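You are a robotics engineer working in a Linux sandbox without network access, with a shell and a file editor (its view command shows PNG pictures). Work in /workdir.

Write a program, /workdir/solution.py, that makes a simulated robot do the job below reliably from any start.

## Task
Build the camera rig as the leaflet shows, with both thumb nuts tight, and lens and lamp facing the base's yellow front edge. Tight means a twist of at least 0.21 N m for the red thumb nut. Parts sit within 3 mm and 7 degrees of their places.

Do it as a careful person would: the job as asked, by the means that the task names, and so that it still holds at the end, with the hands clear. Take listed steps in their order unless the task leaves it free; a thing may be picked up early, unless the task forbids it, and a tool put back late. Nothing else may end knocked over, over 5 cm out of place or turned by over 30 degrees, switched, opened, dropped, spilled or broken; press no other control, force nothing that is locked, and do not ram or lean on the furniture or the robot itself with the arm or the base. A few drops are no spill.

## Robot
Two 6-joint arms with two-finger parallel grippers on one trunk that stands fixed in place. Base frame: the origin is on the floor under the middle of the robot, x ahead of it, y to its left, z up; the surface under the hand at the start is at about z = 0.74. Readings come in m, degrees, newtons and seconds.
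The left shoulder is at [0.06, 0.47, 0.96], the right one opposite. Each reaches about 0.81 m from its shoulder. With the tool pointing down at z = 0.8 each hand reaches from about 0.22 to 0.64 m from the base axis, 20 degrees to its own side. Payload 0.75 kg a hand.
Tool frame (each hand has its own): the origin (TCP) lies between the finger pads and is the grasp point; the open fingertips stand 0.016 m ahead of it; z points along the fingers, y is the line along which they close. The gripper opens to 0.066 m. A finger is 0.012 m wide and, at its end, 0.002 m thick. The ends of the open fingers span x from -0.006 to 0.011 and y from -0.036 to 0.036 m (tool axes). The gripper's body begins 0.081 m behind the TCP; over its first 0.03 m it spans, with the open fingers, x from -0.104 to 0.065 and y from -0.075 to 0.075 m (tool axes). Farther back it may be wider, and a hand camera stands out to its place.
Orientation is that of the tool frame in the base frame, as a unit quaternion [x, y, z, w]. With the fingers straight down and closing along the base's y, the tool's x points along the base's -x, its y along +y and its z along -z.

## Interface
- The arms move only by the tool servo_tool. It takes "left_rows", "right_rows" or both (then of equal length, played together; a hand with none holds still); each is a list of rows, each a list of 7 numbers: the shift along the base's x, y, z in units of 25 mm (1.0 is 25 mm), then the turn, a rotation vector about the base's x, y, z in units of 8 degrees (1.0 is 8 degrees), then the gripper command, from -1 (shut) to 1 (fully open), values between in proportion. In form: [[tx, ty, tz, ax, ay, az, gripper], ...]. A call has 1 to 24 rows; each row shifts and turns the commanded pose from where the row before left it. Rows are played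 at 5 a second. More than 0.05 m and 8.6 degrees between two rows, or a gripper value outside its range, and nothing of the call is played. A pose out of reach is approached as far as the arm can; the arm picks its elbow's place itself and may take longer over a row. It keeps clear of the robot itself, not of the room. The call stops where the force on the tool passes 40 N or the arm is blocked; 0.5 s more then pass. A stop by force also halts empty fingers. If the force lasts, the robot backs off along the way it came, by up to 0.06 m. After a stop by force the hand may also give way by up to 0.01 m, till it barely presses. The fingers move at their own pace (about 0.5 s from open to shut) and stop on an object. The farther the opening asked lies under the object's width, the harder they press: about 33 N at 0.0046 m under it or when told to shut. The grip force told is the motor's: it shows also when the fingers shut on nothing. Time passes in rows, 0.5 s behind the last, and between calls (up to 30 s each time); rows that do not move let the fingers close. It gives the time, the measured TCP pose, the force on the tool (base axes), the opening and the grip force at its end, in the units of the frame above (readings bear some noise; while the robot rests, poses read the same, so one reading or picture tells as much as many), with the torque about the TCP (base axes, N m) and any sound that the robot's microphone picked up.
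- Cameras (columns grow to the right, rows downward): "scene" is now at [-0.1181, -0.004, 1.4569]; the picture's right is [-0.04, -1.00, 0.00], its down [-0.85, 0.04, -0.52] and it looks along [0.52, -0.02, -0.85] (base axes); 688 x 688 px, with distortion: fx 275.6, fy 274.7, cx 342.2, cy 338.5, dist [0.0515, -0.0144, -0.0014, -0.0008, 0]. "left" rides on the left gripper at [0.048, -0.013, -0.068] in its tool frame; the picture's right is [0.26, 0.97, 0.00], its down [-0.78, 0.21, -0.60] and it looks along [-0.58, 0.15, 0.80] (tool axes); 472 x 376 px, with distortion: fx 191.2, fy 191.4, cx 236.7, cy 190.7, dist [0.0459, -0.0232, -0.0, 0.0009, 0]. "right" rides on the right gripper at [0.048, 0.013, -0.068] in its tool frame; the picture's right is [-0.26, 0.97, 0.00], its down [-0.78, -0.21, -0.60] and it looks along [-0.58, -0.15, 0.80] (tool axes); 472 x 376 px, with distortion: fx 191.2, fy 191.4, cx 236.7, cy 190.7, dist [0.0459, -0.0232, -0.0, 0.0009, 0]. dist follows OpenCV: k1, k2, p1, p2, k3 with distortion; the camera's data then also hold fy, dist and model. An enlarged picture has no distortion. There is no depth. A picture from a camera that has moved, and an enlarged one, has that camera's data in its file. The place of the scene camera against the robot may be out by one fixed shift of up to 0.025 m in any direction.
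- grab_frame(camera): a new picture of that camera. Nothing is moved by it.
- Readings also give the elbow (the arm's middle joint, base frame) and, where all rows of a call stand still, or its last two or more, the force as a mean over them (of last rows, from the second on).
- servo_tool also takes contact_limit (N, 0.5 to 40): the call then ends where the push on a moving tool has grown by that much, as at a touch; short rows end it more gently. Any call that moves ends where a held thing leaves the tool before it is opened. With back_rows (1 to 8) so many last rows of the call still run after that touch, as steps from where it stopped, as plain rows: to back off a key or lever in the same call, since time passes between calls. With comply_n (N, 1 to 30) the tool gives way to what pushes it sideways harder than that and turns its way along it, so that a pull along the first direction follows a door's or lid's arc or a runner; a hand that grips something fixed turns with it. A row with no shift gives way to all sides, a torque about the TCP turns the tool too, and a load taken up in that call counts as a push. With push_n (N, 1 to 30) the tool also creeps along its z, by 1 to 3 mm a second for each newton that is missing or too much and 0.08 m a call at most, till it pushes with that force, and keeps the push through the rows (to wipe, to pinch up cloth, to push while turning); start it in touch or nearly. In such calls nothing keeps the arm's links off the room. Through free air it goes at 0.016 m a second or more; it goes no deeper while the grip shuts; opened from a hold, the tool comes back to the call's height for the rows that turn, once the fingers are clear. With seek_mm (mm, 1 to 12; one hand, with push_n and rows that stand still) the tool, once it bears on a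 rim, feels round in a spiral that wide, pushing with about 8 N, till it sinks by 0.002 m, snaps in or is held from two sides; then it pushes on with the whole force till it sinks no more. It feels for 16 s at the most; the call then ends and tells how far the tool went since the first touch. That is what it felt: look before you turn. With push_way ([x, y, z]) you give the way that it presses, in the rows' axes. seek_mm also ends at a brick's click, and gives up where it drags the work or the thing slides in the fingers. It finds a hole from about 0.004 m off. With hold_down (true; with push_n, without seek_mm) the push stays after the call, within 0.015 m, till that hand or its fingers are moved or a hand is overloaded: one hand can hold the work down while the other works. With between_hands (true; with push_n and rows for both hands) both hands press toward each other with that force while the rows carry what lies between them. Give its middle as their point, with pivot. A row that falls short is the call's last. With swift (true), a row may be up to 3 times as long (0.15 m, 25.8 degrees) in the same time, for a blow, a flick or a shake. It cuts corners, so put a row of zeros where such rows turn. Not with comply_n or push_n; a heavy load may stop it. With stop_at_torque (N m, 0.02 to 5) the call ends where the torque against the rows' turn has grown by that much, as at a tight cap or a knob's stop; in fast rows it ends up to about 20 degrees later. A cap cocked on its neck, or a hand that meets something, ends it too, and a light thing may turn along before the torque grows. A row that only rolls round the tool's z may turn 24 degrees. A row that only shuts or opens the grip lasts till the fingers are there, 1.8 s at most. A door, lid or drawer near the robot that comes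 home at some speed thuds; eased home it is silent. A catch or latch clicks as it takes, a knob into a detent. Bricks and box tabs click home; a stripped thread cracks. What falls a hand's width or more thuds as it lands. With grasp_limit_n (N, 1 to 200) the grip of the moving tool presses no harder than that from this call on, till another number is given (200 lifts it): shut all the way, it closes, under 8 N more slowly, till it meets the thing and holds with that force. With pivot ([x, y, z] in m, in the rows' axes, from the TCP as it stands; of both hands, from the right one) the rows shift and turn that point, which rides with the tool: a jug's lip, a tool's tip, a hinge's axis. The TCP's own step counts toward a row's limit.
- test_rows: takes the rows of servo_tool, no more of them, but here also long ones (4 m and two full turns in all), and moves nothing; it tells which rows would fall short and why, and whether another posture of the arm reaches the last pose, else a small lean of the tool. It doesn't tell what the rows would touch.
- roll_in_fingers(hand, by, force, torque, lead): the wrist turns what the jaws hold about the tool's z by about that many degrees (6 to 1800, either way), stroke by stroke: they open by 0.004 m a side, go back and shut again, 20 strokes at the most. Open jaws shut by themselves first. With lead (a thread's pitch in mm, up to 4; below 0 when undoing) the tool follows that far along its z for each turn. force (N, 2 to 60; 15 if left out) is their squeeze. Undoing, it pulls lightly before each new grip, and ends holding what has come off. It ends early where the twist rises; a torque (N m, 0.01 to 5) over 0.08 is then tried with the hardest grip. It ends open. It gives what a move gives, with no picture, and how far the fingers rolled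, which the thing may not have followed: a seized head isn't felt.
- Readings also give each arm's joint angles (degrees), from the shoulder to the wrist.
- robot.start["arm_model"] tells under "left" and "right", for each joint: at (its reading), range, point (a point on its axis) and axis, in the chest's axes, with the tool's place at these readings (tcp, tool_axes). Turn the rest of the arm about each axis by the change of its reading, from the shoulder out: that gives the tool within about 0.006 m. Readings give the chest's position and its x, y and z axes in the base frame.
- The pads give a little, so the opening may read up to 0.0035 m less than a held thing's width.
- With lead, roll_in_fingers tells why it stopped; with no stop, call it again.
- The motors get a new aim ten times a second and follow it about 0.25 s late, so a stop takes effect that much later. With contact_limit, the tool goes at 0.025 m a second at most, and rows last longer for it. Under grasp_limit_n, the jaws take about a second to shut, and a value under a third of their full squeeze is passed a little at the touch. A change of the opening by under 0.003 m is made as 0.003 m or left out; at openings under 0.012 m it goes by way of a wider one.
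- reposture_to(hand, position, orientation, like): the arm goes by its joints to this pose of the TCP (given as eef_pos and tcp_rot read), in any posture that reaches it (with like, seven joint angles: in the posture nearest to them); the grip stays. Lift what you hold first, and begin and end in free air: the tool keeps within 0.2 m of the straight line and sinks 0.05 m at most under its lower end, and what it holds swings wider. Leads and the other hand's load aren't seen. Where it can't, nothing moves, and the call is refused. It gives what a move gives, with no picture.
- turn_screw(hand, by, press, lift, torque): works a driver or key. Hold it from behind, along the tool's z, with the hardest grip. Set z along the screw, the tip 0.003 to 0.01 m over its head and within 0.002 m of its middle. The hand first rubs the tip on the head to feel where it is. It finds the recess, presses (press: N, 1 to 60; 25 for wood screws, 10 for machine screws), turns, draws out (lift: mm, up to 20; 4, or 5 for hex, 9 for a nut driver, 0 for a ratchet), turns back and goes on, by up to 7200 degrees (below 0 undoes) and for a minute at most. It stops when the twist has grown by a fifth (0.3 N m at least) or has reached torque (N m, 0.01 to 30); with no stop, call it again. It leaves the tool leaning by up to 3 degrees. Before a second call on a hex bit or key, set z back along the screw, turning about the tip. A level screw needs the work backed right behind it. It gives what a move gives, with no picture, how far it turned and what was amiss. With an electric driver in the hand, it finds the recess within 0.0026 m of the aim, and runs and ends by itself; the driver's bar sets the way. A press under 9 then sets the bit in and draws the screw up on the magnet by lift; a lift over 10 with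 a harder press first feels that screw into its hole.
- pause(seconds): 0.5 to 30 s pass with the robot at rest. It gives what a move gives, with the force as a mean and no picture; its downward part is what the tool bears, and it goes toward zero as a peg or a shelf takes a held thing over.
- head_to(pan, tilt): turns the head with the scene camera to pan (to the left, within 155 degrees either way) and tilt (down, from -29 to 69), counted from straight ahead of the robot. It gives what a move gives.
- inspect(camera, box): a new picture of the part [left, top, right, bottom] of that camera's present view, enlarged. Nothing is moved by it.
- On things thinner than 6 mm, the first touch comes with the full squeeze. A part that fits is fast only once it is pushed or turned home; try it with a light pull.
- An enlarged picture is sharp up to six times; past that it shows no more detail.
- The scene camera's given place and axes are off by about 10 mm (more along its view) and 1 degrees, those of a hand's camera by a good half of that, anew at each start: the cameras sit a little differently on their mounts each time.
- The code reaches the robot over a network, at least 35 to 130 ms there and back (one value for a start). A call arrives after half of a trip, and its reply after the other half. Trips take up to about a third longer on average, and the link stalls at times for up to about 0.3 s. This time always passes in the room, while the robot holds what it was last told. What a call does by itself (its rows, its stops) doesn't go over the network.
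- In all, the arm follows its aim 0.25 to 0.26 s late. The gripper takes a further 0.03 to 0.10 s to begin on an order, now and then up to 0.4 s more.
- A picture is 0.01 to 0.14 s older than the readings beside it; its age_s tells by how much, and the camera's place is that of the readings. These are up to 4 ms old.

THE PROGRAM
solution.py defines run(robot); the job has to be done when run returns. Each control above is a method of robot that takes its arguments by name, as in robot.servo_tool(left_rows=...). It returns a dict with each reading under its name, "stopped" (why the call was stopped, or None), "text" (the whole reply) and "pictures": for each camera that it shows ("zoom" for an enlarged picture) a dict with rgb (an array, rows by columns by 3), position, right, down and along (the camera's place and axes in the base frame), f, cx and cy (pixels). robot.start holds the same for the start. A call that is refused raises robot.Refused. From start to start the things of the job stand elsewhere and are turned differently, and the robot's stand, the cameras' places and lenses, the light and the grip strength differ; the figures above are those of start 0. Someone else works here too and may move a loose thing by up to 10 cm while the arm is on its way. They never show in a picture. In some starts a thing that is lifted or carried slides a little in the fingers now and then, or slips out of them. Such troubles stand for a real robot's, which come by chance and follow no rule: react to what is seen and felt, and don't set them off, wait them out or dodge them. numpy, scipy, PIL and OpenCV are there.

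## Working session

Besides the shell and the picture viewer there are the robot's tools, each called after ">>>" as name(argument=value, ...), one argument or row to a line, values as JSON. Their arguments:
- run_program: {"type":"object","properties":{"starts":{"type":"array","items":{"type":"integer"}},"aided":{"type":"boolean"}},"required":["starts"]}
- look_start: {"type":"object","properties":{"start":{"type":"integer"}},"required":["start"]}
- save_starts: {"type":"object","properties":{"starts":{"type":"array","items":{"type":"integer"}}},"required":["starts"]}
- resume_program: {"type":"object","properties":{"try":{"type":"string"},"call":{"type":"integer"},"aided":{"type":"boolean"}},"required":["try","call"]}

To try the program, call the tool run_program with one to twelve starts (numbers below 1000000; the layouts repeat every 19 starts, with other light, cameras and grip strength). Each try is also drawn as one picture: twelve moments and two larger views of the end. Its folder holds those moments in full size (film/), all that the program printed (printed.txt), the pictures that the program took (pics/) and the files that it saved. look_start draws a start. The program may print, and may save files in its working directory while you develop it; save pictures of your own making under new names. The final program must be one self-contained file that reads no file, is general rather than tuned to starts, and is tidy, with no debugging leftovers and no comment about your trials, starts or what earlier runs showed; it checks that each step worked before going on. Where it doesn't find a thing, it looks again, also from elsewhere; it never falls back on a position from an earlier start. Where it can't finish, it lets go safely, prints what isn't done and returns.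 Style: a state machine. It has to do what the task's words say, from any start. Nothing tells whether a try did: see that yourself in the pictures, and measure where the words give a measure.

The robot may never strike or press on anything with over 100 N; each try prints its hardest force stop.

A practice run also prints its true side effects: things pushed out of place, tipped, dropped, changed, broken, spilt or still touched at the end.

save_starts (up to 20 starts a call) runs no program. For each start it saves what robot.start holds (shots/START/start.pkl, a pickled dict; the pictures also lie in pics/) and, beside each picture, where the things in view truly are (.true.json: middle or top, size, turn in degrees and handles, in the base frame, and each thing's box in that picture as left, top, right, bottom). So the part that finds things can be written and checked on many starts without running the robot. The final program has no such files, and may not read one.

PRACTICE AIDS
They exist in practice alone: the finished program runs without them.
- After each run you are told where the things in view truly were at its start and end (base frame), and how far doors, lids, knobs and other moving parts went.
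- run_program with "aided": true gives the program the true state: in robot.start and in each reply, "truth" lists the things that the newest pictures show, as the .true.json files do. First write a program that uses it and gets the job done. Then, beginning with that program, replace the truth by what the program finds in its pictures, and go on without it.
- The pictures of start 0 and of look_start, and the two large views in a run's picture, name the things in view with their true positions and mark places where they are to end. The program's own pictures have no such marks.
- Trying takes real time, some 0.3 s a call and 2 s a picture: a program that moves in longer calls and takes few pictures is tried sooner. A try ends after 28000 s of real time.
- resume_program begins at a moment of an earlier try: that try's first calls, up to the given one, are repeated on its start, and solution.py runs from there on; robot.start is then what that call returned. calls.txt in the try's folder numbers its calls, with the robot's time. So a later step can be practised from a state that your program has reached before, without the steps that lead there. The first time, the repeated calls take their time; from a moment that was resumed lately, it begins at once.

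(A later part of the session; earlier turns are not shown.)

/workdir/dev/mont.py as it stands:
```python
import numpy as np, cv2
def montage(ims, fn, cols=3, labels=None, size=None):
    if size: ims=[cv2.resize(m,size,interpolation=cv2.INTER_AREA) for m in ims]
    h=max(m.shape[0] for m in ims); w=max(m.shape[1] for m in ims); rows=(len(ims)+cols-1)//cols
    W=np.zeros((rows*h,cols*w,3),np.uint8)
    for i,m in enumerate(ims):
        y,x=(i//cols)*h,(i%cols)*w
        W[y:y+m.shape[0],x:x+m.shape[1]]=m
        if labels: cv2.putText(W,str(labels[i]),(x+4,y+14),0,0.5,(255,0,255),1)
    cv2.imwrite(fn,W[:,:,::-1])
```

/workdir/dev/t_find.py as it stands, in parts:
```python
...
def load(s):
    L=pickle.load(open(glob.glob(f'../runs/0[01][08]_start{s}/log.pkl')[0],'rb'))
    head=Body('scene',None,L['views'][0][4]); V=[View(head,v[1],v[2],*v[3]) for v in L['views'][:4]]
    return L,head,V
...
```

```bash
cd /workdir && cat src/70_plan.py src/80_job.py dev/h_log.py dev/h_e1.py
```

```text
# ---------------------------------------------------------------- planning

HOVER = 0.045
PLATFORM = Body("platform", Shape(block((700, 1400, 200), (-185, 0, 650), BLACK)))


def backed(hand, way):
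    return shifted(hand, -way * hand[..., :3, 2])


@functools.cache
def hand_skin(opening):
    """Points on the hand, and the room that each is to keep."""
    fingers = [np.r_[end.skin(8 * MM), root.skin(18 * MM)] + [0, side * opening / 2, 0] for side, (end, root) in FINGERS.items()]
    points = np.concatenate(fingers + [PALM.skin(24 * MM), Shape(block((30, 46, 30), (51, 0, -93), BLACK)).skin(16 * MM)])
    return points, np.minimum(1 * MM + 0.06 * (15.5 * MM - points[:, 2]), 15 * MM)


class Grasps:
    """All the ways to hold a kind of part: its pose in the hand, the width, the opening beforehand and a cost."""

    def __init__(self, kind):
        rows = []
        for (axis, width, point, cost), side, step in itertools.product(kind.grips, (-1, 1), range(24)):
            closing, along = side * np.eye(3)[axis], rot_about(axis, step * 15 * DEG)[:, axis - 1]
            R = np.c_[np.cross(closing, along), closing, along]
            hand = pose(np.array(point) * MM - R @ PAD, R)
            for gap in (7, 3.5) if width < 56 else (5,):
                opening = min((width + 2 * gap) * MM, WIDEST)
                (points, room), shut = hand_skin(opening), hand_skin(width * MM)[0]
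                if kind.shape.distance(carry(hand, shut)).min() > -0.8 * MM and all(
                        (kind.shape.distance(carry(backed(hand, way), points)) > 0.6 * room).all() for way in (0, 0.015, 0.03)):
                    rows.append((inv(hand), width * MM, opening, cost + 0.1 * (7 - gap)))
        self.holds, self.widths, self.openings, self.costs = map(np.array, zip(*rows))


grasps_of = functools.cache(Grasps)


class Move:
    """One pick and set-down: the arm, the part's pose in its hand, and where the part goes (None is its seat)."""

    def __init__(self, part, arm, index, twin, goal_twin, spot, cost):
        grasps = grasps_of(part.kind)
        self.part, self.arm, self.spot, self.cost = part, arm, spot, cost
        self.hold = grasps.holds[index] @ inv(part.kind.twins[twin])
        self.twist = part.kind.twins[goal_twin] @ inv(part.kind.twins[twin])
        self.width, self.opening = grasps.widths[index], grasps.openings[index]

    @property
    def goal(self):
        return (self.part.home if self.spot is None else self.spot) @ self.twist


class Planner:
    """Chooses grasps, resting places and ways that keep the arm in reach and off everything."""

    def __init__(self, bench):
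        self.bench = bench

    def clearance(self, points, room, but=()):
        """For each set of points, by how much the nearest of them keeps more than its room."""
        bench, flat = self.bench, points.reshape(-1, 3)
        far = np.minimum(flat[:, 2] - TABLE_Z, np.maximum(bench.chart.at(bench.chart.from_tall, flat), flat[:, 2] - TABLE_Z - 0.28))
        for thing in bench.things + [PLATFORM]:
            if thing not in but:
                local = carry(inv(thing.pose), flat)
                near = np.flatnonzero(np.all(np.abs(local - thing.shape.centre) < thing.shape.high - thing.shape.centre + 0.035, axis=1))
                if len(near):
                    far[near] = np.minimum(far[near], thing.shape.distance(local[near]))
        return np.minimum((far.reshape(points.shape[:-1]) - room).min(axis=-1), 0.02)

    def arm_clearance(self, arm, q, opening, but=()):
        points, room = hand_skin(opening)
        T = arm.pose_at(q)
        wrist, fore = T[:, :3, 3] - WRIST * T[:, :3, 2], (rot_z(q[:, 0]) @ rot_y(q[:, 1] + q[:, 2]))[..., 2]
        forearm = wrist[:, None] - fore[:, None] * np.linspace(0, FOREARM, 10)[:, None]
        points = np.concatenate([points @ np.swapaxes(T[:, :3, :3], 1, 2) + T[:, None, :3, 3], forearm], axis=1)
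        return self.clearance(points, np.r_[room, np.full(10, 0.034)], but)

    def posture_costs(self, arm, hands, lift):
        """What it costs to have the hand in these poses and a bit above them: leaning, bad sight, stretched joints."""
        q = arm.joints_for(np.array([hands, shifted(hands, lift * UP), backed(hands, HOVER)]))
        spare = leeway(q).min(axis=0)
        lean = np.arccos(np.clip(-hands[..., 2, 2], -1, 1))
        costs = (lean / (55 * DEG)) ** 2 + 1.5 * np.maximum(hands[..., 2, 0], 0) + ramp(spare, 25 * DEG, 0) ** 2
        return np.where((spare > 0) & (lean < 100 * DEG) & (np.abs(q - q[0]).max(axis=(0, -1)) < 30 * DEG), costs, np.inf)

    def site_costs(self, arm, part, T, lift, wanted=True):
        """For each grasp, the least cost of having the part at T, and the twin of the part that gives it."""
        grasps = grasps_of(part.kind)
        hands = T @ part.kind.twins @ inv(grasps.holds)[:, None]
        costs = np.where(np.reshape(wanted, (-1, 1)), self.posture_costs(arm, hands, lift), np.inf)
        if part.kind.round:
            costs[costs > np.sort(costs, axis=1)[:, 7:8]] = np.inf
        for opening in np.unique(grasps.openings):
            which = np.isfinite(costs) & (grasps.openings == opening)[:, None]
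            for height, way in ((0, 0), (lift, 0), (0, HOVER / 2), (0, HOVER)):
                if which.any():
                    clear = self.arm_clearance(arm, arm.joints_for(backed(shifted(hands[which], height * UP), way)), opening, [part])
                    costs[which] += np.where(clear > 0, 0.3 * ramp(clear, 4 * MM, 0), np.inf)
                    which &= np.isfinite(costs)
        return costs.min(axis=1), costs.argmin(axis=1)

    def _best(self, part, arm, start, end, spot):
        total = grasps_of(part.kind).costs + start[0] + end[0]
        index = total.argmin()
        return Move(part, arm, index, start[1][index], end[1][index], spot, total[index])

    def move_for(self, part):
        """The next move for a part: straight to its seat, or else to a place from which it can get there."""
        arms = list(self.bench.arms.values())
        picks = {arm: self.site_costs(arm, part, part.pose, HOVER) for arm in arms}
        places = {arm: self.site_costs(arm, part, part.home, part.depth + 0.02) for arm in arms}
        best = min((self._best(part, arm, picks[arm], places[arm], None) for arm in arms), key=lambda move: move.cost)
        if best.cost > 5:
            least = best.cost
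            for spot, cost in self._halts(part):
                there = {arm: self.site_costs(arm, part, spot, HOVER, np.isfinite(picks[arm][0]) | np.isfinite(places[arm][0])) for arm in arms}
                first = min((self._best(part, arm, picks[arm], there[arm], spot) for arm in arms), key=lambda move: move.cost)
                cost += 2.5 + first.cost + min(self._best(part, arm, there[arm], places[arm], None).cost for arm in arms)
                if cost < least:
                    best, least = first, cost
        if not np.isfinite(best.cost):
            raise Lost(f"no way to take the {part.name} to its place")
        return best

    def free_spots(self, part):
        """Roomy places on the table, a tray or the base: one handy for both arms, and one for the arm nearest to the part."""
        bench, size = self.bench, min(part.shape.radius, 0.06)
        grid = np.mgrid[0.27:0.56:0.015, -0.6:0.42:0.015, 0:1].reshape(3, -1).T
        grid[:, 2] = np.array([level_of(floor) for floor in bench.floors])[bench.floor_under(grid)]
        disc = np.concatenate([circle(2 * share * size + 0.012, 12) for share in (0.3, 0.7, 1)]) @ np.eye(2, 3)
        points = grid[:, None] + disc
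        level = np.abs(self.clearance(points.reshape(-1, 1, 3) + MM * UP, MM, [part])).reshape(len(grid), -1).max(axis=1) < 0.6 * MM
        grid = grid[level & (bench.chart.free(grid) > size + 0.04)]
        room = self.clearance(grid[:, None] + 0.022 * UP + circle(2 * size + 0.05, 16) @ np.eye(2, 3), 0, [part])
        far = np.array([norm(grid[:, :2] - arm.shoulder[:2]) for arm in bench.arms.values()])
        own = far[np.argmin([norm(part.centre - arm.shoulder) for arm in bench.arms.values()])]
        return [grid[np.argmin(cost - 3 * room)] for cost in (far.max(axis=0), np.abs(own - 0.4)) if len(grid)]

    def _halts(self, part):
        """Poses in which the part may be laid down on its way, each with a cost."""
        for spot in self.free_spots(part):
            for rest, repeat, steady in part.kind.rests:
                for yaw in np.arange(0, repeat - 0.01, 30 * DEG):
                    T = pose(spot, rot_z(yaw)) @ rest
                    if steady > 7 * DEG and self.clearance(carry(T, part.kind.skin)[None] + 0.01 * UP, 0.005, [part]) > 0:
                        yield T, 0.25 / steady

    def base_costs(self, T):
        """How hard the rest of the job is with the base in these poses. The nuts need an upright hand."""
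        bench, total = self.bench, 0
        shoulders = np.array([arm.shoulder[:2] + arm.error[6:8] for arm in bench.arms.values()])
        for part in bench.parts:
            seat = T @ part.seat_on(bench.base)
            away = seat[..., None, :2, 3] - shoulders
            own = away[..., norm(part.centre[:2] - shoulders).argmin(), :]
            total = total + (np.maximum(norm(own) - 0.52, 0) / 0.12) ** 2
            if part.kind is BAR:
                total = total + 5 * ramp(norm(own) - 0.1 * dot(unit(own), seat[..., :2, 0]) ** 2, 0.545, 0.575)
            if part.kind is NUT:
                total = total + 2 * ramp(norm(own), 0.55, 0.57) + (np.maximum(norm(away).min(axis=-1) - 0.55, 0) / 0.007) ** 2
        return total

    def drag(self):
        """A grip on the base and the poses through which a straight pull takes it to a better place, if there is one."""
        base, grasps, step = self.bench.base, grasps_of(BASE), 0.01
        points = (inv(grasps.holds) @ np.r_[PAD, 1]).round(4)
        rim = np.concatenate([np.linspace(a, b, 12) for a, b in zip(rectangle(0.23, 0.13), np.roll(rectangle(0.23, 0.13), 1, axis=0))])
        rim = np.c_[rim, np.full(len(rim), 0.018)]
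        ways = rot_z(np.arange(36) * 10 * DEG)[:, :, 0]
        best, least = None, self.base_costs(base.pose) - 1
        for point in np.unique(points[:, :2], axis=0):
            held = np.r_[point, 0]
            yaws = [np.full(len(ways), np.arctan2(base.pose[1, 0], base.pose[0, 0]))]
            for _ in range(24):
                yaws.append(yaws[-1] + step * np.cross(rot_z(yaws[-1]) @ held, ways)[:, 2] / (held @ held + 0.085 ** 2))
            yaws, gone = np.array(yaws), step * np.arange(25)[:, None]
            T = pose(carry(base.pose, held) + gone[..., None] * ways - rot_z(yaws) @ held, rot_z(yaws))
            outline = rim @ np.swapaxes(T[..., :3, :3], -1, -2) + T[..., None, :3, 3]
            clear = np.minimum(self.clearance(outline, 0, [base]), self.bench.chart.at(self.bench.chart.from_edge, outline).min(axis=-1) - 0.02)
            free = np.logical_and.accumulate(clear > np.minimum(clear[0] - 2 * MM + 0.05 * gone, 0.012), axis=0)
            costs = np.where(free, self.base_costs(T) + 3 * gone + 3 * (yaws - yaws[0]) ** 2, np.inf)
            for arm in self.bench.arms.values():
                start = grasps.costs + self.site_costs(arm, base, base.pose, 0, np.all(points[:, :2] == point, axis=1))[0]
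                index = start.argmin()
                total = costs + start[index] + np.maximum.accumulate(self.posture_costs(arm, T @ inv(grasps.holds[index]), 0), axis=0)
                length, way = np.unravel_index(total.argmin(), total.shape)
                if total[length, way] < least:
                    best, least = (Move(base, arm, index, 0, 0, None, 0), T[:length + 1, way]), total[length, way]
        return best

    def route(self, arm, goal):
        """Joint angles that lead to the goal, over whatever stands between."""
        ends, tried = np.array([arm.hand.pose, goal]), []
        for rise, draw in ((0, 0), (0.02, 0), (0.05, 0), (0.09, 0.03), (0.14, 0.06), (0.2, 0.1), (0.27, 0.15)):
            over = shifted(ends, draw * unit((arm.shoulder - ends[:, :3, 3]) * [1, 1, 0]))
            over[:, 2, 3] = np.maximum(ends[:, 2, 3], ends[:, 2, 3].min() + rise)
            way = np.vstack([arm.q, np.clip(arm.joints_for(over), JOINT_LOW, JOINT_HIGH), arm.joints_for(goal)])
            q = np.concatenate([np.linspace(a, b, int(np.abs(b - a).max() / (1.5 * DEG)) + 2) for a, b in zip(way, way[1:])])
            T = arm.pose_at(q)
            clear = self.arm_clearance(arm, q, arm.opening, [arm.held])
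            if arm.held:
                load = T @ arm.held.local
                points = arm.held.kind.skin[::2] @ np.swapaxes(load[:, :3, :3], 1, 2) + load[:, None, :3, 3]
                clear = np.minimum(clear, self.clearance(points, 3 * MM, [arm.held]))
            gone = norm(T[:, None, :3, 3] - ends[:, :3, 3]) + 0.05 * np.abs(q[:, None] - way[[0, -1]]).max(axis=-1)
            wanted = np.minimum((np.minimum(clear[[0, -1]], 0.004) - MM + 0.25 * gone).min(axis=1), 0.015)
            tried.append(((clear - wanted).min(), way[1:]))
            if tried[-1][0] >= 0:
                break
        return max(tried, key=lambda route: route[0])[1]


# ---------------------------------------------------------------- the job

def spread(shift, rise, turn):
    return np.r_[np.array([shift, shift, rise]) * MM, np.full(3, turn * DEG)]


class Job:
    """The state machine: each state does one thing, checks it and returns the next state."""

    def __init__(self, robot):
        self.robot = robot
        self.arms = {side: Arm(robot, side) for side in SIDES}
        self.bench = Bench(self.arms)
        self.cameras = Cameras(robot, self.arms)
        self.sight = Sight(self.cameras, self.bench)
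        self.planner = Planner(self.bench)
        self.move, self.drags = None, 0

    def run(self):
        state = self.prepare
        while state:
            state = state()

    # Small steps that the states share

    @staticmethod
    def upright(arm, azimuth, out, height):
        """The hand pointing down, at an azimuth that counts away from the other arm."""
        R = rot_z(azimuth * DEG * np.sign(arm.shoulder[1]))
        return pose(arm.shoulder * [1, 1, 0] + R @ [out, 0, height], R @ rot_y(np.pi))

    def travel(self, arm, goal):
        for other in self.arms.values():
            if other is not arm:
                self.park(other)
        arm.swing(self.planner.route(arm, goal))

    def park(self, arm):
        goal = self.upright(arm, 40, 0.28, 1.08)
        if norm(arm.hand.pose[:3, 3] - goal[:3, 3]) > 0.05:
            arm.swing(self.planner.route(arm, goal))

    # States

    def prepare(self):
        for arm in self.arms.values():
            arm.regain_aim()
            self.cameras.calibrate(arm)
            arm.swing([arm.joints_for(self.upright(arm, 40, 0.28, 1.08))])
        self.cameras.aim_head()
        self.sight.survey()
        for arm in self.arms.values():
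            for azimuth, out, height, roll in ((-35, 0.4, 1.0, 0), (-30, 0.44, 0.97, 70), (-45, 0.46, 0.97, -70)):
                self.travel(arm, self.upright(arm, azimuth, out, height) @ pose(R=rot_z(roll * DEG)))
                self.sight.look(arm)
        return self.choose

    def choose(self):
        plan = self.planner.drag() if self.drags < 4 else None
        if plan:
            self.move, self.way = plan
            self.drags += 1
            return self.drag
        self.drags = 9
        for part in self.bench.parts:
            if not part.seated:
                self.move = self.planner.move_for(part)
                return self.pick
        return None

    def take(self):
        """Lines the hand up with the part by sight and shuts it on the part."""
        move = self.move
        arm, part = move.arm, move.part
        arm.opening = move.opening
        self.travel(arm, backed(part.pose @ inv(move.hold), HOVER))
        self.sight.look(arm, part)
        arm.slide(backed(part.pose @ inv(move.hold), 0.02))
        self.sight.look(arm, part)
        arm.settle(backed(part.pose @ inv(move.hold), 0.02), PAD, spread(1, 2, 1))
        arm.slide(part.pose @ inv(move.hold), pace=0.006)
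        self.sight.look(arm, part)
        arm.settle(part.pose @ inv(move.hold), PAD, spread(1, 1, 1.2))
        arm.set_fingers(0)
        if not -4.5 * MM < arm.width - move.width < 2 * MM or arm.width < MM:
            raise Lost(f"the {part.name} is not between the fingers")

    def let_go(self):
        arm = self.move.arm
        arm.relax()
        arm.set_fingers(self.move.opening)
        arm.held = None
        arm.slide(backed(arm.hand.pose, HOVER), pace=0.008)

    def drag(self):
        arm, base = self.move.arm, self.bench.base
        self.take()
        hold = inv(arm.hand.pose) @ base.pose
        goals = base.pose @ inv(self.way[0]) @ self.way @ inv(hold)
        arm.tow(goals)
        base.put(arm.hand.pose @ hold)
        self.let_go()
        self.sight.look(arm, base, slack=8)
        return self.choose

    def pick(self):
        move = self.move
        arm, part = move.arm, move.part
        self.take()
        part.put(part.pose, arm.hand)
        part.local[1, 3] -= carry(part.local @ inv(move.hold), PAD)[1]
        arm.held = part
        arm.slide(shifted(arm.hand.pose, HOVER * UP), pace=0.007)
        self.sight.look(arm, part, slack=2)
        return self.carry if move.spot is None else self.lay_down

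    def goal(self, height):
        """The hand's pose that has the held part so high over its goal."""
        return shifted(self.move.goal, height * UP) @ inv(self.move.part.local)

    def carry(self):
        arm, part = self.move.arm, self.move.part
        self.travel(arm, self.goal(part.depth + 0.02))
        self.sight.look(arm, part, goal=self.move.goal)
        return self.insert

    def insert(self):
        arm, part = self.move.arm, self.move.part
        arm.slide(self.goal(part.depth + 0.005), pace=0.006)
        for _ in range(4):
            self.sight.look(arm, part, goal=self.move.goal)
            foot, tolerance = part.local[:3, 3], spread(0.5, 1.5, 0.7)
            if np.all(np.abs(arm.miss(self.goal(part.depth + 0.005), foot)) < tolerance):
                break
            arm.settle(self.goal(part.depth + 0.005), foot, tolerance)
        arm.slide(self.goal(part.depth - 0.005), pace=0.003, touching=True)
        arm.slide(self.goal(-0.003), pace=0.004, touching=True)
        self.sight.look(arm, part, goal=self.move.goal)
        part.put(part.pose, part.carrier)
        part.seat = part.seat @ self.move.twist
        part.seated = True
        self.let_go()
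        self.sight.look(arm, part, slack=4)
        return self.choose

    def lay_down(self):
        arm, part = self.move.arm, self.move.part
        self.travel(arm, self.goal(0.025))
        self.sight.look(arm, part)
        arm.slide(self.goal(0.004), pace=0.006)
        arm.slide(self.goal(-0.002), pace=0.002, touching=True)
        part.lay(self.move.goal)
        self.let_go()
        self.sight.look(arm, part, slack=2)
        return self.choose


def run(robot):
    Job(robot).run()


import pickle,sys,time,os,traceback
np.set_printoptions(precision=1,suppress=True,linewidth=170,sign=' ')
U=np.r_[[1000]*3,[1/DEG]*3]
def _overlay(o,gamma=0.7):
    im=(255*(o.view.rgb/255.)**gamma).astype('uint8')
    for p,a in zip(o.pixels,o.agreement()):
        cv2.circle(im,tuple((p*16).astype(int).tolist()),14,(0,255,0) if a>0.4 else (255,0,255),-1,cv2.LINE_AA,4)
    return im
class Spy:
    def __init__(s,robot): s._r=robot; s.start=robot.start; s.t=0; s.n=0; s.last=None
    def __getattr__(s,k):
        if k=='Refused': return s._r.Refused
        f=getattr(s._r,k)
        def g(**kw):
            r=f(**kw); s.n+=1; s.t=r.get('time_s',s.t)
            if 'left_width' in r: s.last=r
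            if r.get('stopped') or 'sound' in r.get('text','').lower() and 'none' not in r['text'].lower().split('sound')[1][:12]: print('   !!',k,r.get('stopped'),[l for l in r['text'].split('\n') if 'sound' in l.lower()])
            return r
        return g
def _snapshot(job):
    return dict(things=[(b.name,b.local.copy(),b.parent.name if b.parent else None,b.found,b.seated,b.rest,b.seat,b.pose) for b in [job.bench.base]+job.bench.trays+job.bench.parts],
      arms={k:dict(q=a.q.copy(),error=a.error.copy(),doubt=a.doubt.copy(),width=a.width,cam=a.camera.local,shoulder=a.shoulder) for k,a in job.arms.items()},head=job.cameras.head.local)
def instrument(robot,verbose=True):
    sys.stdout=open('out.txt','w',buffering=1); os.makedirs('looks',exist_ok=True)
    spy=Spy(robot); job=Job(spy); count=[0]
    reg=Sight.register
    def register(self,arm,views,part=None,*a,**k):
        h0=arm.hand.pose; p0=None if part is None else part.local.copy(); t0=time.process_time(); n=count[0]; count[0]+=1
        snap=_snapshot(job); snap['views']=[(v.camera.name,cv2.imencode('.png',v.rgb)[1],v.f,v.middle) for v in views]; snap['arm']=arm.side
        snap['part']=None if part is None else ([job.bench.base]+job.bench.trays+job.bench.parts).index(part); snap['args']=(a,k)
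        pickle.dump(snap,open('looks/%03d.pkl'%n,'wb'))
        fit=reg(self,arm,views,part,*a,**k)
        ims=[_overlay(o) for o in fit.outlines]; ims=[m if m.shape[0]==376 else cv2.resize(m,(376,376),interpolation=cv2.INTER_AREA) for m in ims]
        cv2.imwrite('looks/%03d.jpg'%n,np.hstack(ims)[:,:,::-1])
        s='  L%d %s ag%.2f hand%s'%(n,arm.side[0],fit.agreement(),difference(arm.hand.pose,h0)*U)
        if part is not None:
            s+=' %s sup%.2f d%s'%(part.name[:4],fit.support(part)[0],difference(part.local,p0)*U)
            m=job.move
            if m is not None and m.part is part and (arm.held is part and m.spot is None and part.carrier): s+=' off%s'%(difference(part.pose,m.goal)*U)
            elif part.seated: s+=' seat%s'%(difference(part.local,part.seat)*U)
        print(s); return fit
    Sight.register=register
    def wrapm(name):
        f=getattr(Arm,name)
        def g(self,goal,*a,**k):
            r=f(self,goal,*a,**k)
            if verbose and not (name=='slide' and depth[0]): print('   %s miss%s F%s'%(name,self.miss(goal,PAD if self.held is None else self.held.local[:3,3])*U,np.array(spy.last[self.side+'_wrist_force'])))
            return r
        def h(self,goal,*a,**k):
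            if name=='settle': depth[0]+=1
            try: return g(self,goal,*a,**k)
            finally:
                if name=='settle': depth[0]-=1
        setattr(Arm,name,h)
    depth=[0]; wrapm('slide'); wrapm('settle')
    sf=Arm.set_fingers
    def set_fingers(self,o,**k): sf(self,o,**k); print('   fingers %.1f -> %.1f  %.0fN'%(o/MM,self.width/MM,spy.last[self.side+'_finger_force']))
    Arm.set_fingers=set_fingers
    for name in STATES:
        def mk(f,name):
            def g(self,*a,**k):
                m=self.move; d=''
                if m is not None and name in('pick','drag'):
                    H0=m.part.pose@inv(m.hold); f_=lambda H:'%d%s'%(angle_between(H[:3,2],-UP)/DEG,'^' if H[2,0]>0.1 else '')
                    d='%s %s w%d c%.1f %s'%(m.part.name,m.arm.side,m.width/MM,m.cost,f_(H0))+('' if name=='drag' else '>'+f_(m.goal@inv(m.hold))+('' if m.spot is None else ' via %s'%(m.spot[:3,3]*100)))
                if name!='choose': print('[%.0f #%d] %s %s'%(spy.t,spy.n,name,d))
                return f(self,*a,**k)
            g.__name__=name
            return g
        if hasattr(Job,name): setattr(Job,name,mk(getattr(Job,name),name))
    return spy,job
STATES='prepare survey choose drag pick carry insert lay_down tighten recover check finish'.split()
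def truth(spy,*names):
    t=spy.grab_frame(camera='scene').get('truth') or []
    for x in t:
        if any(n in x['name'] for n in names): print('   TRUE',x['name'],x['centre'],x['yaw'],x['tilt'],x['foot_top_z'])
def run(robot):
    spy,job=instrument(robot)
    try: main(spy,job)
    except Exception: print(traceback.format_exc())
    print('END t=%.0f calls=%d cpu=%.0f'%(spy.t,spy.n,time.process_time()))
def main(spy,job): job.run()
def main(spy,job):
    state=job.prepare
    while state:
        state=state()
        if job.bench.bar.seated: break
    for a in job.arms.values(): job.park(a)
    truth(spy,'base','post','bar','battery')
```

View /workdir/start0/pics/000_scene.png

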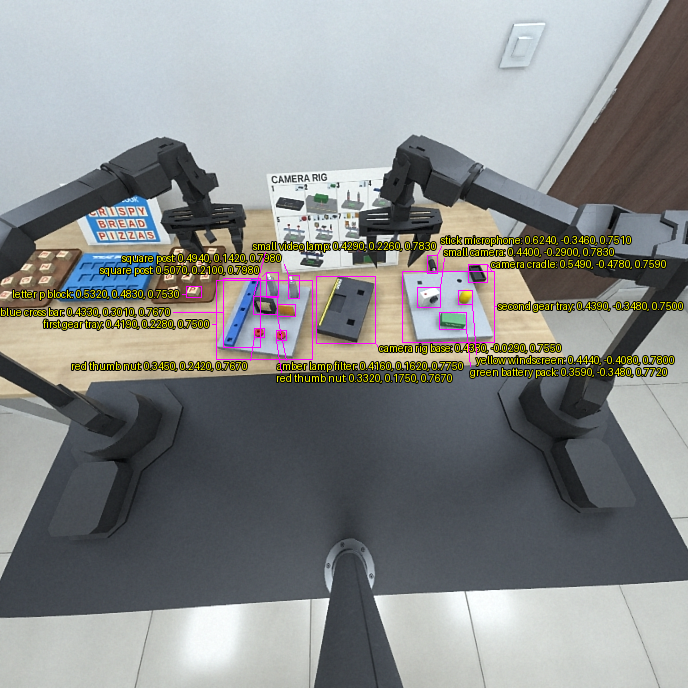

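```bash
cd /workdir && ls -lt pics | head -30; ls runs; ls runs/011*; cat runs/011_start31/out.txt | cut -c1-200 | tail -50; python3 -c "
import json;d=json.load(open('shots/0/pics/000_scene.true.json'));print(json.dumps(d)[:3000])"
```

```text
total 28672
-rw-r--r-- 1 agent agent 5334386 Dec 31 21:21 f22.png
-rw-r--r-- 1 agent agent 4920170 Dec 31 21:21 f20.png
-rw-r--r-- 1 agent agent 4588210 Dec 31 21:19 f33.png
-rw-r--r-- 1 agent agent 4737326 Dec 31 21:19 f3.png
-rw-r--r-- 1 agent agent   67392 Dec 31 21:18 a.png
-rw-r--r-- 1 agent agent 1488235 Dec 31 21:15 f29.png
-rw-r--r-- 1 agent agent 2417332 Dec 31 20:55 b.png
-rw-r--r-- 1 agent agent 3258601 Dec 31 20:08 all.png
-rw-r--r-- 1 agent agent 2524654 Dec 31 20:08 leaf.png
002_start0
003_start0
003_start1
003_start2
003_start3
004_start1
004_start2
005_start11
005_start9
006_start2
007_start2
008_start0
008_start3
009_start11
009_start9
010_start20
010_start21
010_start22
010_start25
010_start26
010_start27
010_start29
010_start31
010_start33
010_start34
010_start35
010_start37
011_start26
011_start31
runs/011_start26:
calls.txt
film
film.png
looks
out.txt
pics
printed.txt
solution.py

runs/011_start31:
calls.txt
film
film.png
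looks
out.txt
pics
printed.txt
solution.py
[0 #0] prepare 
   fingers 18.0 -> 17.7  0N
   fingers 42.0 -> 41.6  0N
   fingers 66.0 -> 65.5  0N
   fingers 18.0 -> 18.4  0N
   fingers 42.0 -> 42.3  0N
   fingers 66.0 -> 66.0  0N
  L0 l ag0.75 hand[-16.4  17.1   3.7  -1.4   0.8  -1.8]
  L1 l ag0.71 hand[ 0.7  1.1  0.1 -0.2 -0.   0.1]
  L2 l ag0.65 hand[ 2.  -1.8 -2.   0.6  0.4 -0. ]
  L3 r ag0.79 hand[-7.8 15.1  4.   0.  -1.6  3.2]
  L4 r ag0.77 hand[ 0.6  0.7 -1.3 -0.2 -0.3  0. ]
  L5 r ag0.74 hand[ 0.5 -0.3 -0.1 -0.   0.2  0. ]
[67 #38] drag base left w11 c0.0 14^
  L6 l ag0.75 hand[ 1.4 -0.4 -2.3  0.1 -0.  -0. ] base sup0.80 d[-1.1  1.   0.   0.   0.   0.1]
   slide miss[ 1.  -2.3  2.9 -0.5 -0.3 -0.2] F[-1.7  2.1  1.1]
  L7 l ag0.71 hand[ 0.1 -0.1 -0.3  0.   0.1  0.1] base sup0.77 d[-0.4 -0.  -0.  -0.  -0.   0. ]
   settle miss[-0.4  0.6  1.7  0.2  0.3  0.1] F[ 0.5  0.1 -2.2]
   slide miss[-2.2  1.4 -3.   0.4  0.4  0.1] F[-5.9  6.7  0.8]
  L8 l ag0.71 hand[ 0.2  0.   0.1 -0.   0.1  0. ] base sup0.78 d[-0.2 -0.1 -0.   0.  -0.   0. ]
   settle miss[-0.5  0.5 -0.5  0.4  0.1 -0.1] F[ 1.6 -0.9  3.2]
   fingers 0.0 -> 13.1  28N
   fingers 25.4 -> 25.3  0N
   slide miss[ 2.8 -0.4  0.7 -0.4 -0.4  0.2] F[ 2.4 -5.  -2.9]
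  L9 l ag0.73 hand[ 0.  -0.1 -1.1 -0.  -0.  -0. ] base sup0.79 d[-5.4 -6.  -0.7 -0.2  0.   1.3]
[104 #64] pick battery right w38 c0.3 0>0
  L10 r ag0.29 hand[ 0.5 -0.5 -0.5  0.1 -0.1 -0.1] batt sup0.02 d[-1.7  0.2 -0.1  0.1 -0.  -0.6]
   slide miss[ 0.1 -0.6  0.2 -0.2 -0.2 -0.1] F[ 0.5 -1.2  1.9]
  L11 r ag0.25 hand[-0.1  0.1 -0.1  0.  -0.  -0. ] batt sup0.02 d[-0.1 -0.   0.  -0.  -0.   0.4]
   settle miss[ 0.4  0.   1.  -0.  -0.3  0.2] F[-0.8 -1.5  1.3]
   slide miss[-0.4 -0.1 -0.4  0.  -0.1  0. ] F[ 1.4  0.   1.4]
  L12 r ag0.21 hand[-0.1  0.3 -0.2 -0.  -0.  -0. ] batt sup0.02 d[-0.1 -1.2  0.   0.   0.   0.1]
   settle miss[ 0.3  0.2  0.5  0.1 -0.2 -0. ] F[-1.4  0.9 -3.9]
   fingers 0.0 -> 0.0  19N
Traceback (most recent call last):
  File "solution.py", line 1760, in run
    try: main(spy,job)
         ~~~~^^^^^^^^^
  File "solution.py", line 1767, in main
    state=state()
  File "solution.py", line 1748, in g
    return f(self,*a,**k)
  File "solution.py", line 1629, in pick
    self.take()
    ~~~~~~~~~^^
  File "solution.py", line 1606, in take
    raise Lost(f"the {part.name} is not between the fingers")
<run_path>.Lost: the battery is not between the fingers

END t=128 calls=81 cpu=14
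{"time_s": 0.0, "things": [{"name": "camera rig base", "centre": [0.438, -0.029, 0.755], "size": [0.23, 0.13, 0.03], "yaw": 161.0, "tilt": 0, "foot_top_z": [0.74, 0.77], "box": [316, 276, 375, 343]}, {"name": "square post", "centre": [0.507, 0.21, 0.798], "size": [0.02, 0.02, 0.109], "yaw": -101.0, "tilt": 0, "foot_top_z": [0.744, 0.853], "box": [266, 272, 278, 297]}, {"name": "square post", "centre": [0.494, 0.142, 0.798], "size": [0.02, 0.02, 0.109], "yaw": -101.0, "tilt": 0, "foot_top_z": [0.744, 0.853], "box": [288, 275, 299, 298]}, {"name": "blue cross bar", "centre": [0.433, 0.301, 0.767], "size": [0.26, 0.028, 0.014], "yaw": -11.0, "tilt": 0, "foot_top_z": [0.76, 0.774], "box": [223, 278, 260, 347]}, {"name": "camera cradle", "centre": [0.549, -0.478, 0.759], "size": [0.066, 0.038, 0.038], "yaw": -178.0, "tilt": 0, "foot_top_z": [0.74, 0.778], "box": [468, 264, 487, 282]}, {"name": "small camera", "centre": [0.44, -0.29, 0.783], "size": [0.056, 0.037, 0.046], "yaw": -70.0, "tilt": 0, "foot_top_z": [0.76, 0.806], "box": [417, 287, 440, 307]}, {"name": "small video lamp", "centre": [0.429, 0.226, 0.783], "size": [0.058, 0.024, 0.07], "yaw": -101.0, "tilt": 0, "foot_top_z": [0.748, 0.818], "box": [253, 296, 277, 314]}, {"name": "amber lamp filter", "centre": [0.416, 0.162, 0.775], "size": [0.05, 0.004, 0.062], "yaw": -101.0, "tilt": 0, "foot_top_z": [0.744, 0.806], "box": [277, 304, 295, 316]}, {"name": "stick microphone", "centre": [0.624, -0.346, 0.751], "size": [0.022, 0.022, 0.079], "yaw": 91.0, "tilt": 90, "foot_top_z": [0.738, 0.764], "box": [427, 255, 437, 273]}, {"name": "yellow windscreen", "centre": [0.444, -0.408, 0.78], "size": [0.032, 0.032, 0.041], "yaw": -90.0, "tilt": 0, "foot_top_z": [0.76, 0.801], "box": [458, 290, 472, 304]}, {"name": "green battery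 pack", "centre": [0.359, -0.348, 0.772], "size": [0.07, 0.038, 0.024], "yaw": -102.0, "tilt": 0, "foot_top_z": [0.76, 0.784], "box": [439, 312, 466, 329]}, {"name": "red thumb nut", "centre": [0.345, 0.242, 0.767], "size": [0.029, 0.029, 0.015], "yaw": -101.0, "tilt": 0, "foot_top_z": [0.76, 0.775], "box": [254, 328, 264, 337]}, {"name": "red thumb nut", "centre": [0.332, 0.175, 0.767], "size": [0.029, 0.029, 0.015], "yaw": -101.0, "tilt": 0, "foot_top_z": [0.76, 0.775], "box": [276, 330, 286, 340]}, {"name": "first gear tray", "centre": [0.419, 0.228, 0.75], "size": [0.23, 0.27, 0.02], "yaw": -101.0, "tilt": 0, "foot_top_z": [0.74, 0.76], "box": [216, 280, 312, 359]}, {"name": "second gear tray", "centre": [0.439, -0.348, 0.75], "size": [0.23, 0.27, 0.02], "yaw": -90.0, "tilt": 0, "foot_top_z": [0.74, 0.76], "box": [402, 271, 494, 342]}, {"name": "letter p block", "centre": [0.532, 0.483, 0.753], "size": [0.03, 0.03, 0.018], "yaw": -98.0, "tilt": 0, "foot_top_z": [0.744, 0.762], "box": [186, 286, 201, 297]}]}
```

```bash
cd /workdir && cat dev/lib.py dev/t_look.py dev/t_grasp.py; find . -iname "*leaf*" | head
```

```text
import glob,os
os.environ.setdefault('OPENBLAS_NUM_THREADS','1')
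for _f in sorted(glob.glob('/workdir/src/*.py')): exec(compile(open(_f).read(),_f,'exec'))
import pickle,time,json,sys
from mont import montage
np.set_printoptions(precision=3,suppress=True,linewidth=170)
def cam_pose(p):
    R=np.c_[p['right'],p['down'],p['along']]; u,_,v=np.linalg.svd(R); return pose(p['position'],u@v)
def to_view(p,cam):
    rgb=p['rgb']
    if 'dist' in p:
        K=np.array([[p['f'],0,p['cx']],[0,p['fy'],p['cy']],[0,0,1]]); K2=K.copy(); K2[1,1]=p['f']
        rgb=cv2.undistort(rgb,K,np.array(p['dist']),None,K2)
    return View(cam,rgb,p['f'],p['cx'],p['cy'])
def overlay(o,up=1,gamma=0.7):
    im=(255*(o.view.rgb/255.)**gamma).astype('uint8')
    if up>1: im=cv2.resize(im,None,fx=up,fy=up,interpolation=cv2.INTER_CUBIC)
    ag=o.agreement() if hasattr(o,'worth') else np.ones(len(o.pixels))
    for p,a in zip(o.pixels,ag):
        c=(0,255,0) if a>0.4 else (255,0,255)
        cv2.circle(im,tuple((((p+0.5)*up-0.5)*16).astype(int).tolist()),14,c,-1,cv2.LINE_AA,4)
    return im
KINDS={'camera rig base':BASE,'square post':POST,'blue cross bar':BAR,'camera cradle':CRADLE,'small camera':CAMERA,'small video lamp':LAMP,'amber lamp filter':FILTER,'stick microphone':MIC,'yellow windscreen':WINDSCREEN,'green battery pack':BATTERY,'red thumb nut':NUT,'first gear tray':TRAY,'second gear tray':TRAY}
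def truth_pose(t):
    R=rot_z(t['yaw']*DEG)@rot_x(t['tilt']*DEG); return pose(np.array(t['centre'])-R@KINDS[t['name']].shape.centre,R)
U=np.r_[[1000]*3,[1/DEG]*3]
from t_find import *
class FakeCams:
    def __init__(s,V): s.V=V; s.head=V[0].camera; s.k=0
    def whole(s,c): return s.V[0]
    def close_up(s,c,p): s.k+=1; return s.V[s.k]
def setup(s):
    L,head,V=load(s)
    class R: start=pickle.load(open(f'../shots/{s%19}/start.pkl','rb'))
    A={k:Arm(R,k) for k in SIDES}; B=Bench({}); S=Sight(FakeCams(V),B); S.survey(); B.arms=A
    return L,A,B,S
if __name__=='__main__':
  ims=[]
  for s in map(int,sys.argv[1:]):
    L,A,B,S=setup(s); n=(len(L['views'])-4)//2
    for a in A.values(): a.q=np.array([0.7*(1 if a.side=='left' else -1),-.3,1.5,0,1.5,0]); a.place_bodies()
    for i,(tag,rgb,f,m,T,(q,w,cl)) in enumerate(L['views'][4:]):
        a=A[SIDES[i//n]]; a.camera.local=cl
        rep={a.side+'_joint angles':list(np.insert(q*([-1,1,1,-1,1,-1] if a.side=='left' else 1)/DEG,2,0)),a.side+'_width':w}
        Tq=shifted(forward(q),a.shoulder); rep[a.side+'_eef_pos']=Tq[:3,3]; rep[a.side+'_tcp_rot']=Rotation.from_matrix(Tq[:3,:3]).as_quat(); a.read(rep)
        T0=a.hand.pose; t0=time.time(); v=View(a.camera,rgb,f,*m); fit=S.register(a,[v])
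        print(s,a.side[0],'%.2f'%fit.agreement(),(difference(a.hand.pose,T0)*U).round(1),end=' | ' if i%n%3!=2 and i%n!=n-1 else '\n')
        ims.append(overlay(fit.outlines[0]))
        if i%n==n-1: print('   err',(a.error[:6]/DEG).round(1),(a.error[6:12]/MM).round(1),'%.1fs'%(time.time()-t0)); a.q=np.array([0.7*(1 if a.side=='left' else -1),-.3,1.5,0,1.5,0]); a.place_bodies()
    print(report(B,L))
  montage(ims[:20],f'../pics/f{sys.argv[1]}.png',5)
from t_look import *
def desc(m):
    a=m.arm; H0=m.part.pose@inv(m.hold); H1=m.goal@inv(m.hold)
    f=lambda H:'%d%s'%(angle_between(H[:3,2],-UP)/DEG,'^' if H[2,0]>0.1 else '')
    return '%s:%s%s %s>%s w%d %.1f'%(m.part.name[:3],a.side[0].upper(),'*' if m.spot is not None else '',f(H0),f(H1),m.width/MM,m.cost)
def rehearse(B):
    P=Planner(B); out=[]
    f=lambda T:'%.2f,%.2f,%d c%.1f'%(T[0,3],T[1,3],np.arctan2(T[1,0],T[0,0])/DEG,P.base_costs(T))
    out.append(f(B.base.pose))
    for k in range(4):
        d=P.drag()
        if d is None: break
        B.base.lay(d[1][-1]); out.append('drag %s w%d -> '%(d[0].arm.side[0],d[0].width/MM)+f(B.base.pose))
    out.append(str([[round(float(norm((B.base.pose@p.seat)[:2,3]-a.shoulder[:2])),3) for a in B.arms.values()] for p in B.posts])+'\n    ')
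    for p in B.parts:
        for k in range(3):
            t0=time.time()
            try: m=P.move_for(p)
            except Lost as e: out.append(p.name[:3]+':NONE'); p.put(p.home,p.carrier); break
            out.append(desc(m)+(' %.0fs'%(time.time()-t0) if time.time()-t0>4 else ''))
            if m.spot is None: p.put(p.home,p.carrier); break
            p.lay(m.goal)
    return ' | '.join(out)
if __name__=='__main__':
  for s in map(int,sys.argv[1:]):
    L,A,B,S=setup(s); print(s,rehearse(B),flush=True)
./pics/leaf.png
```

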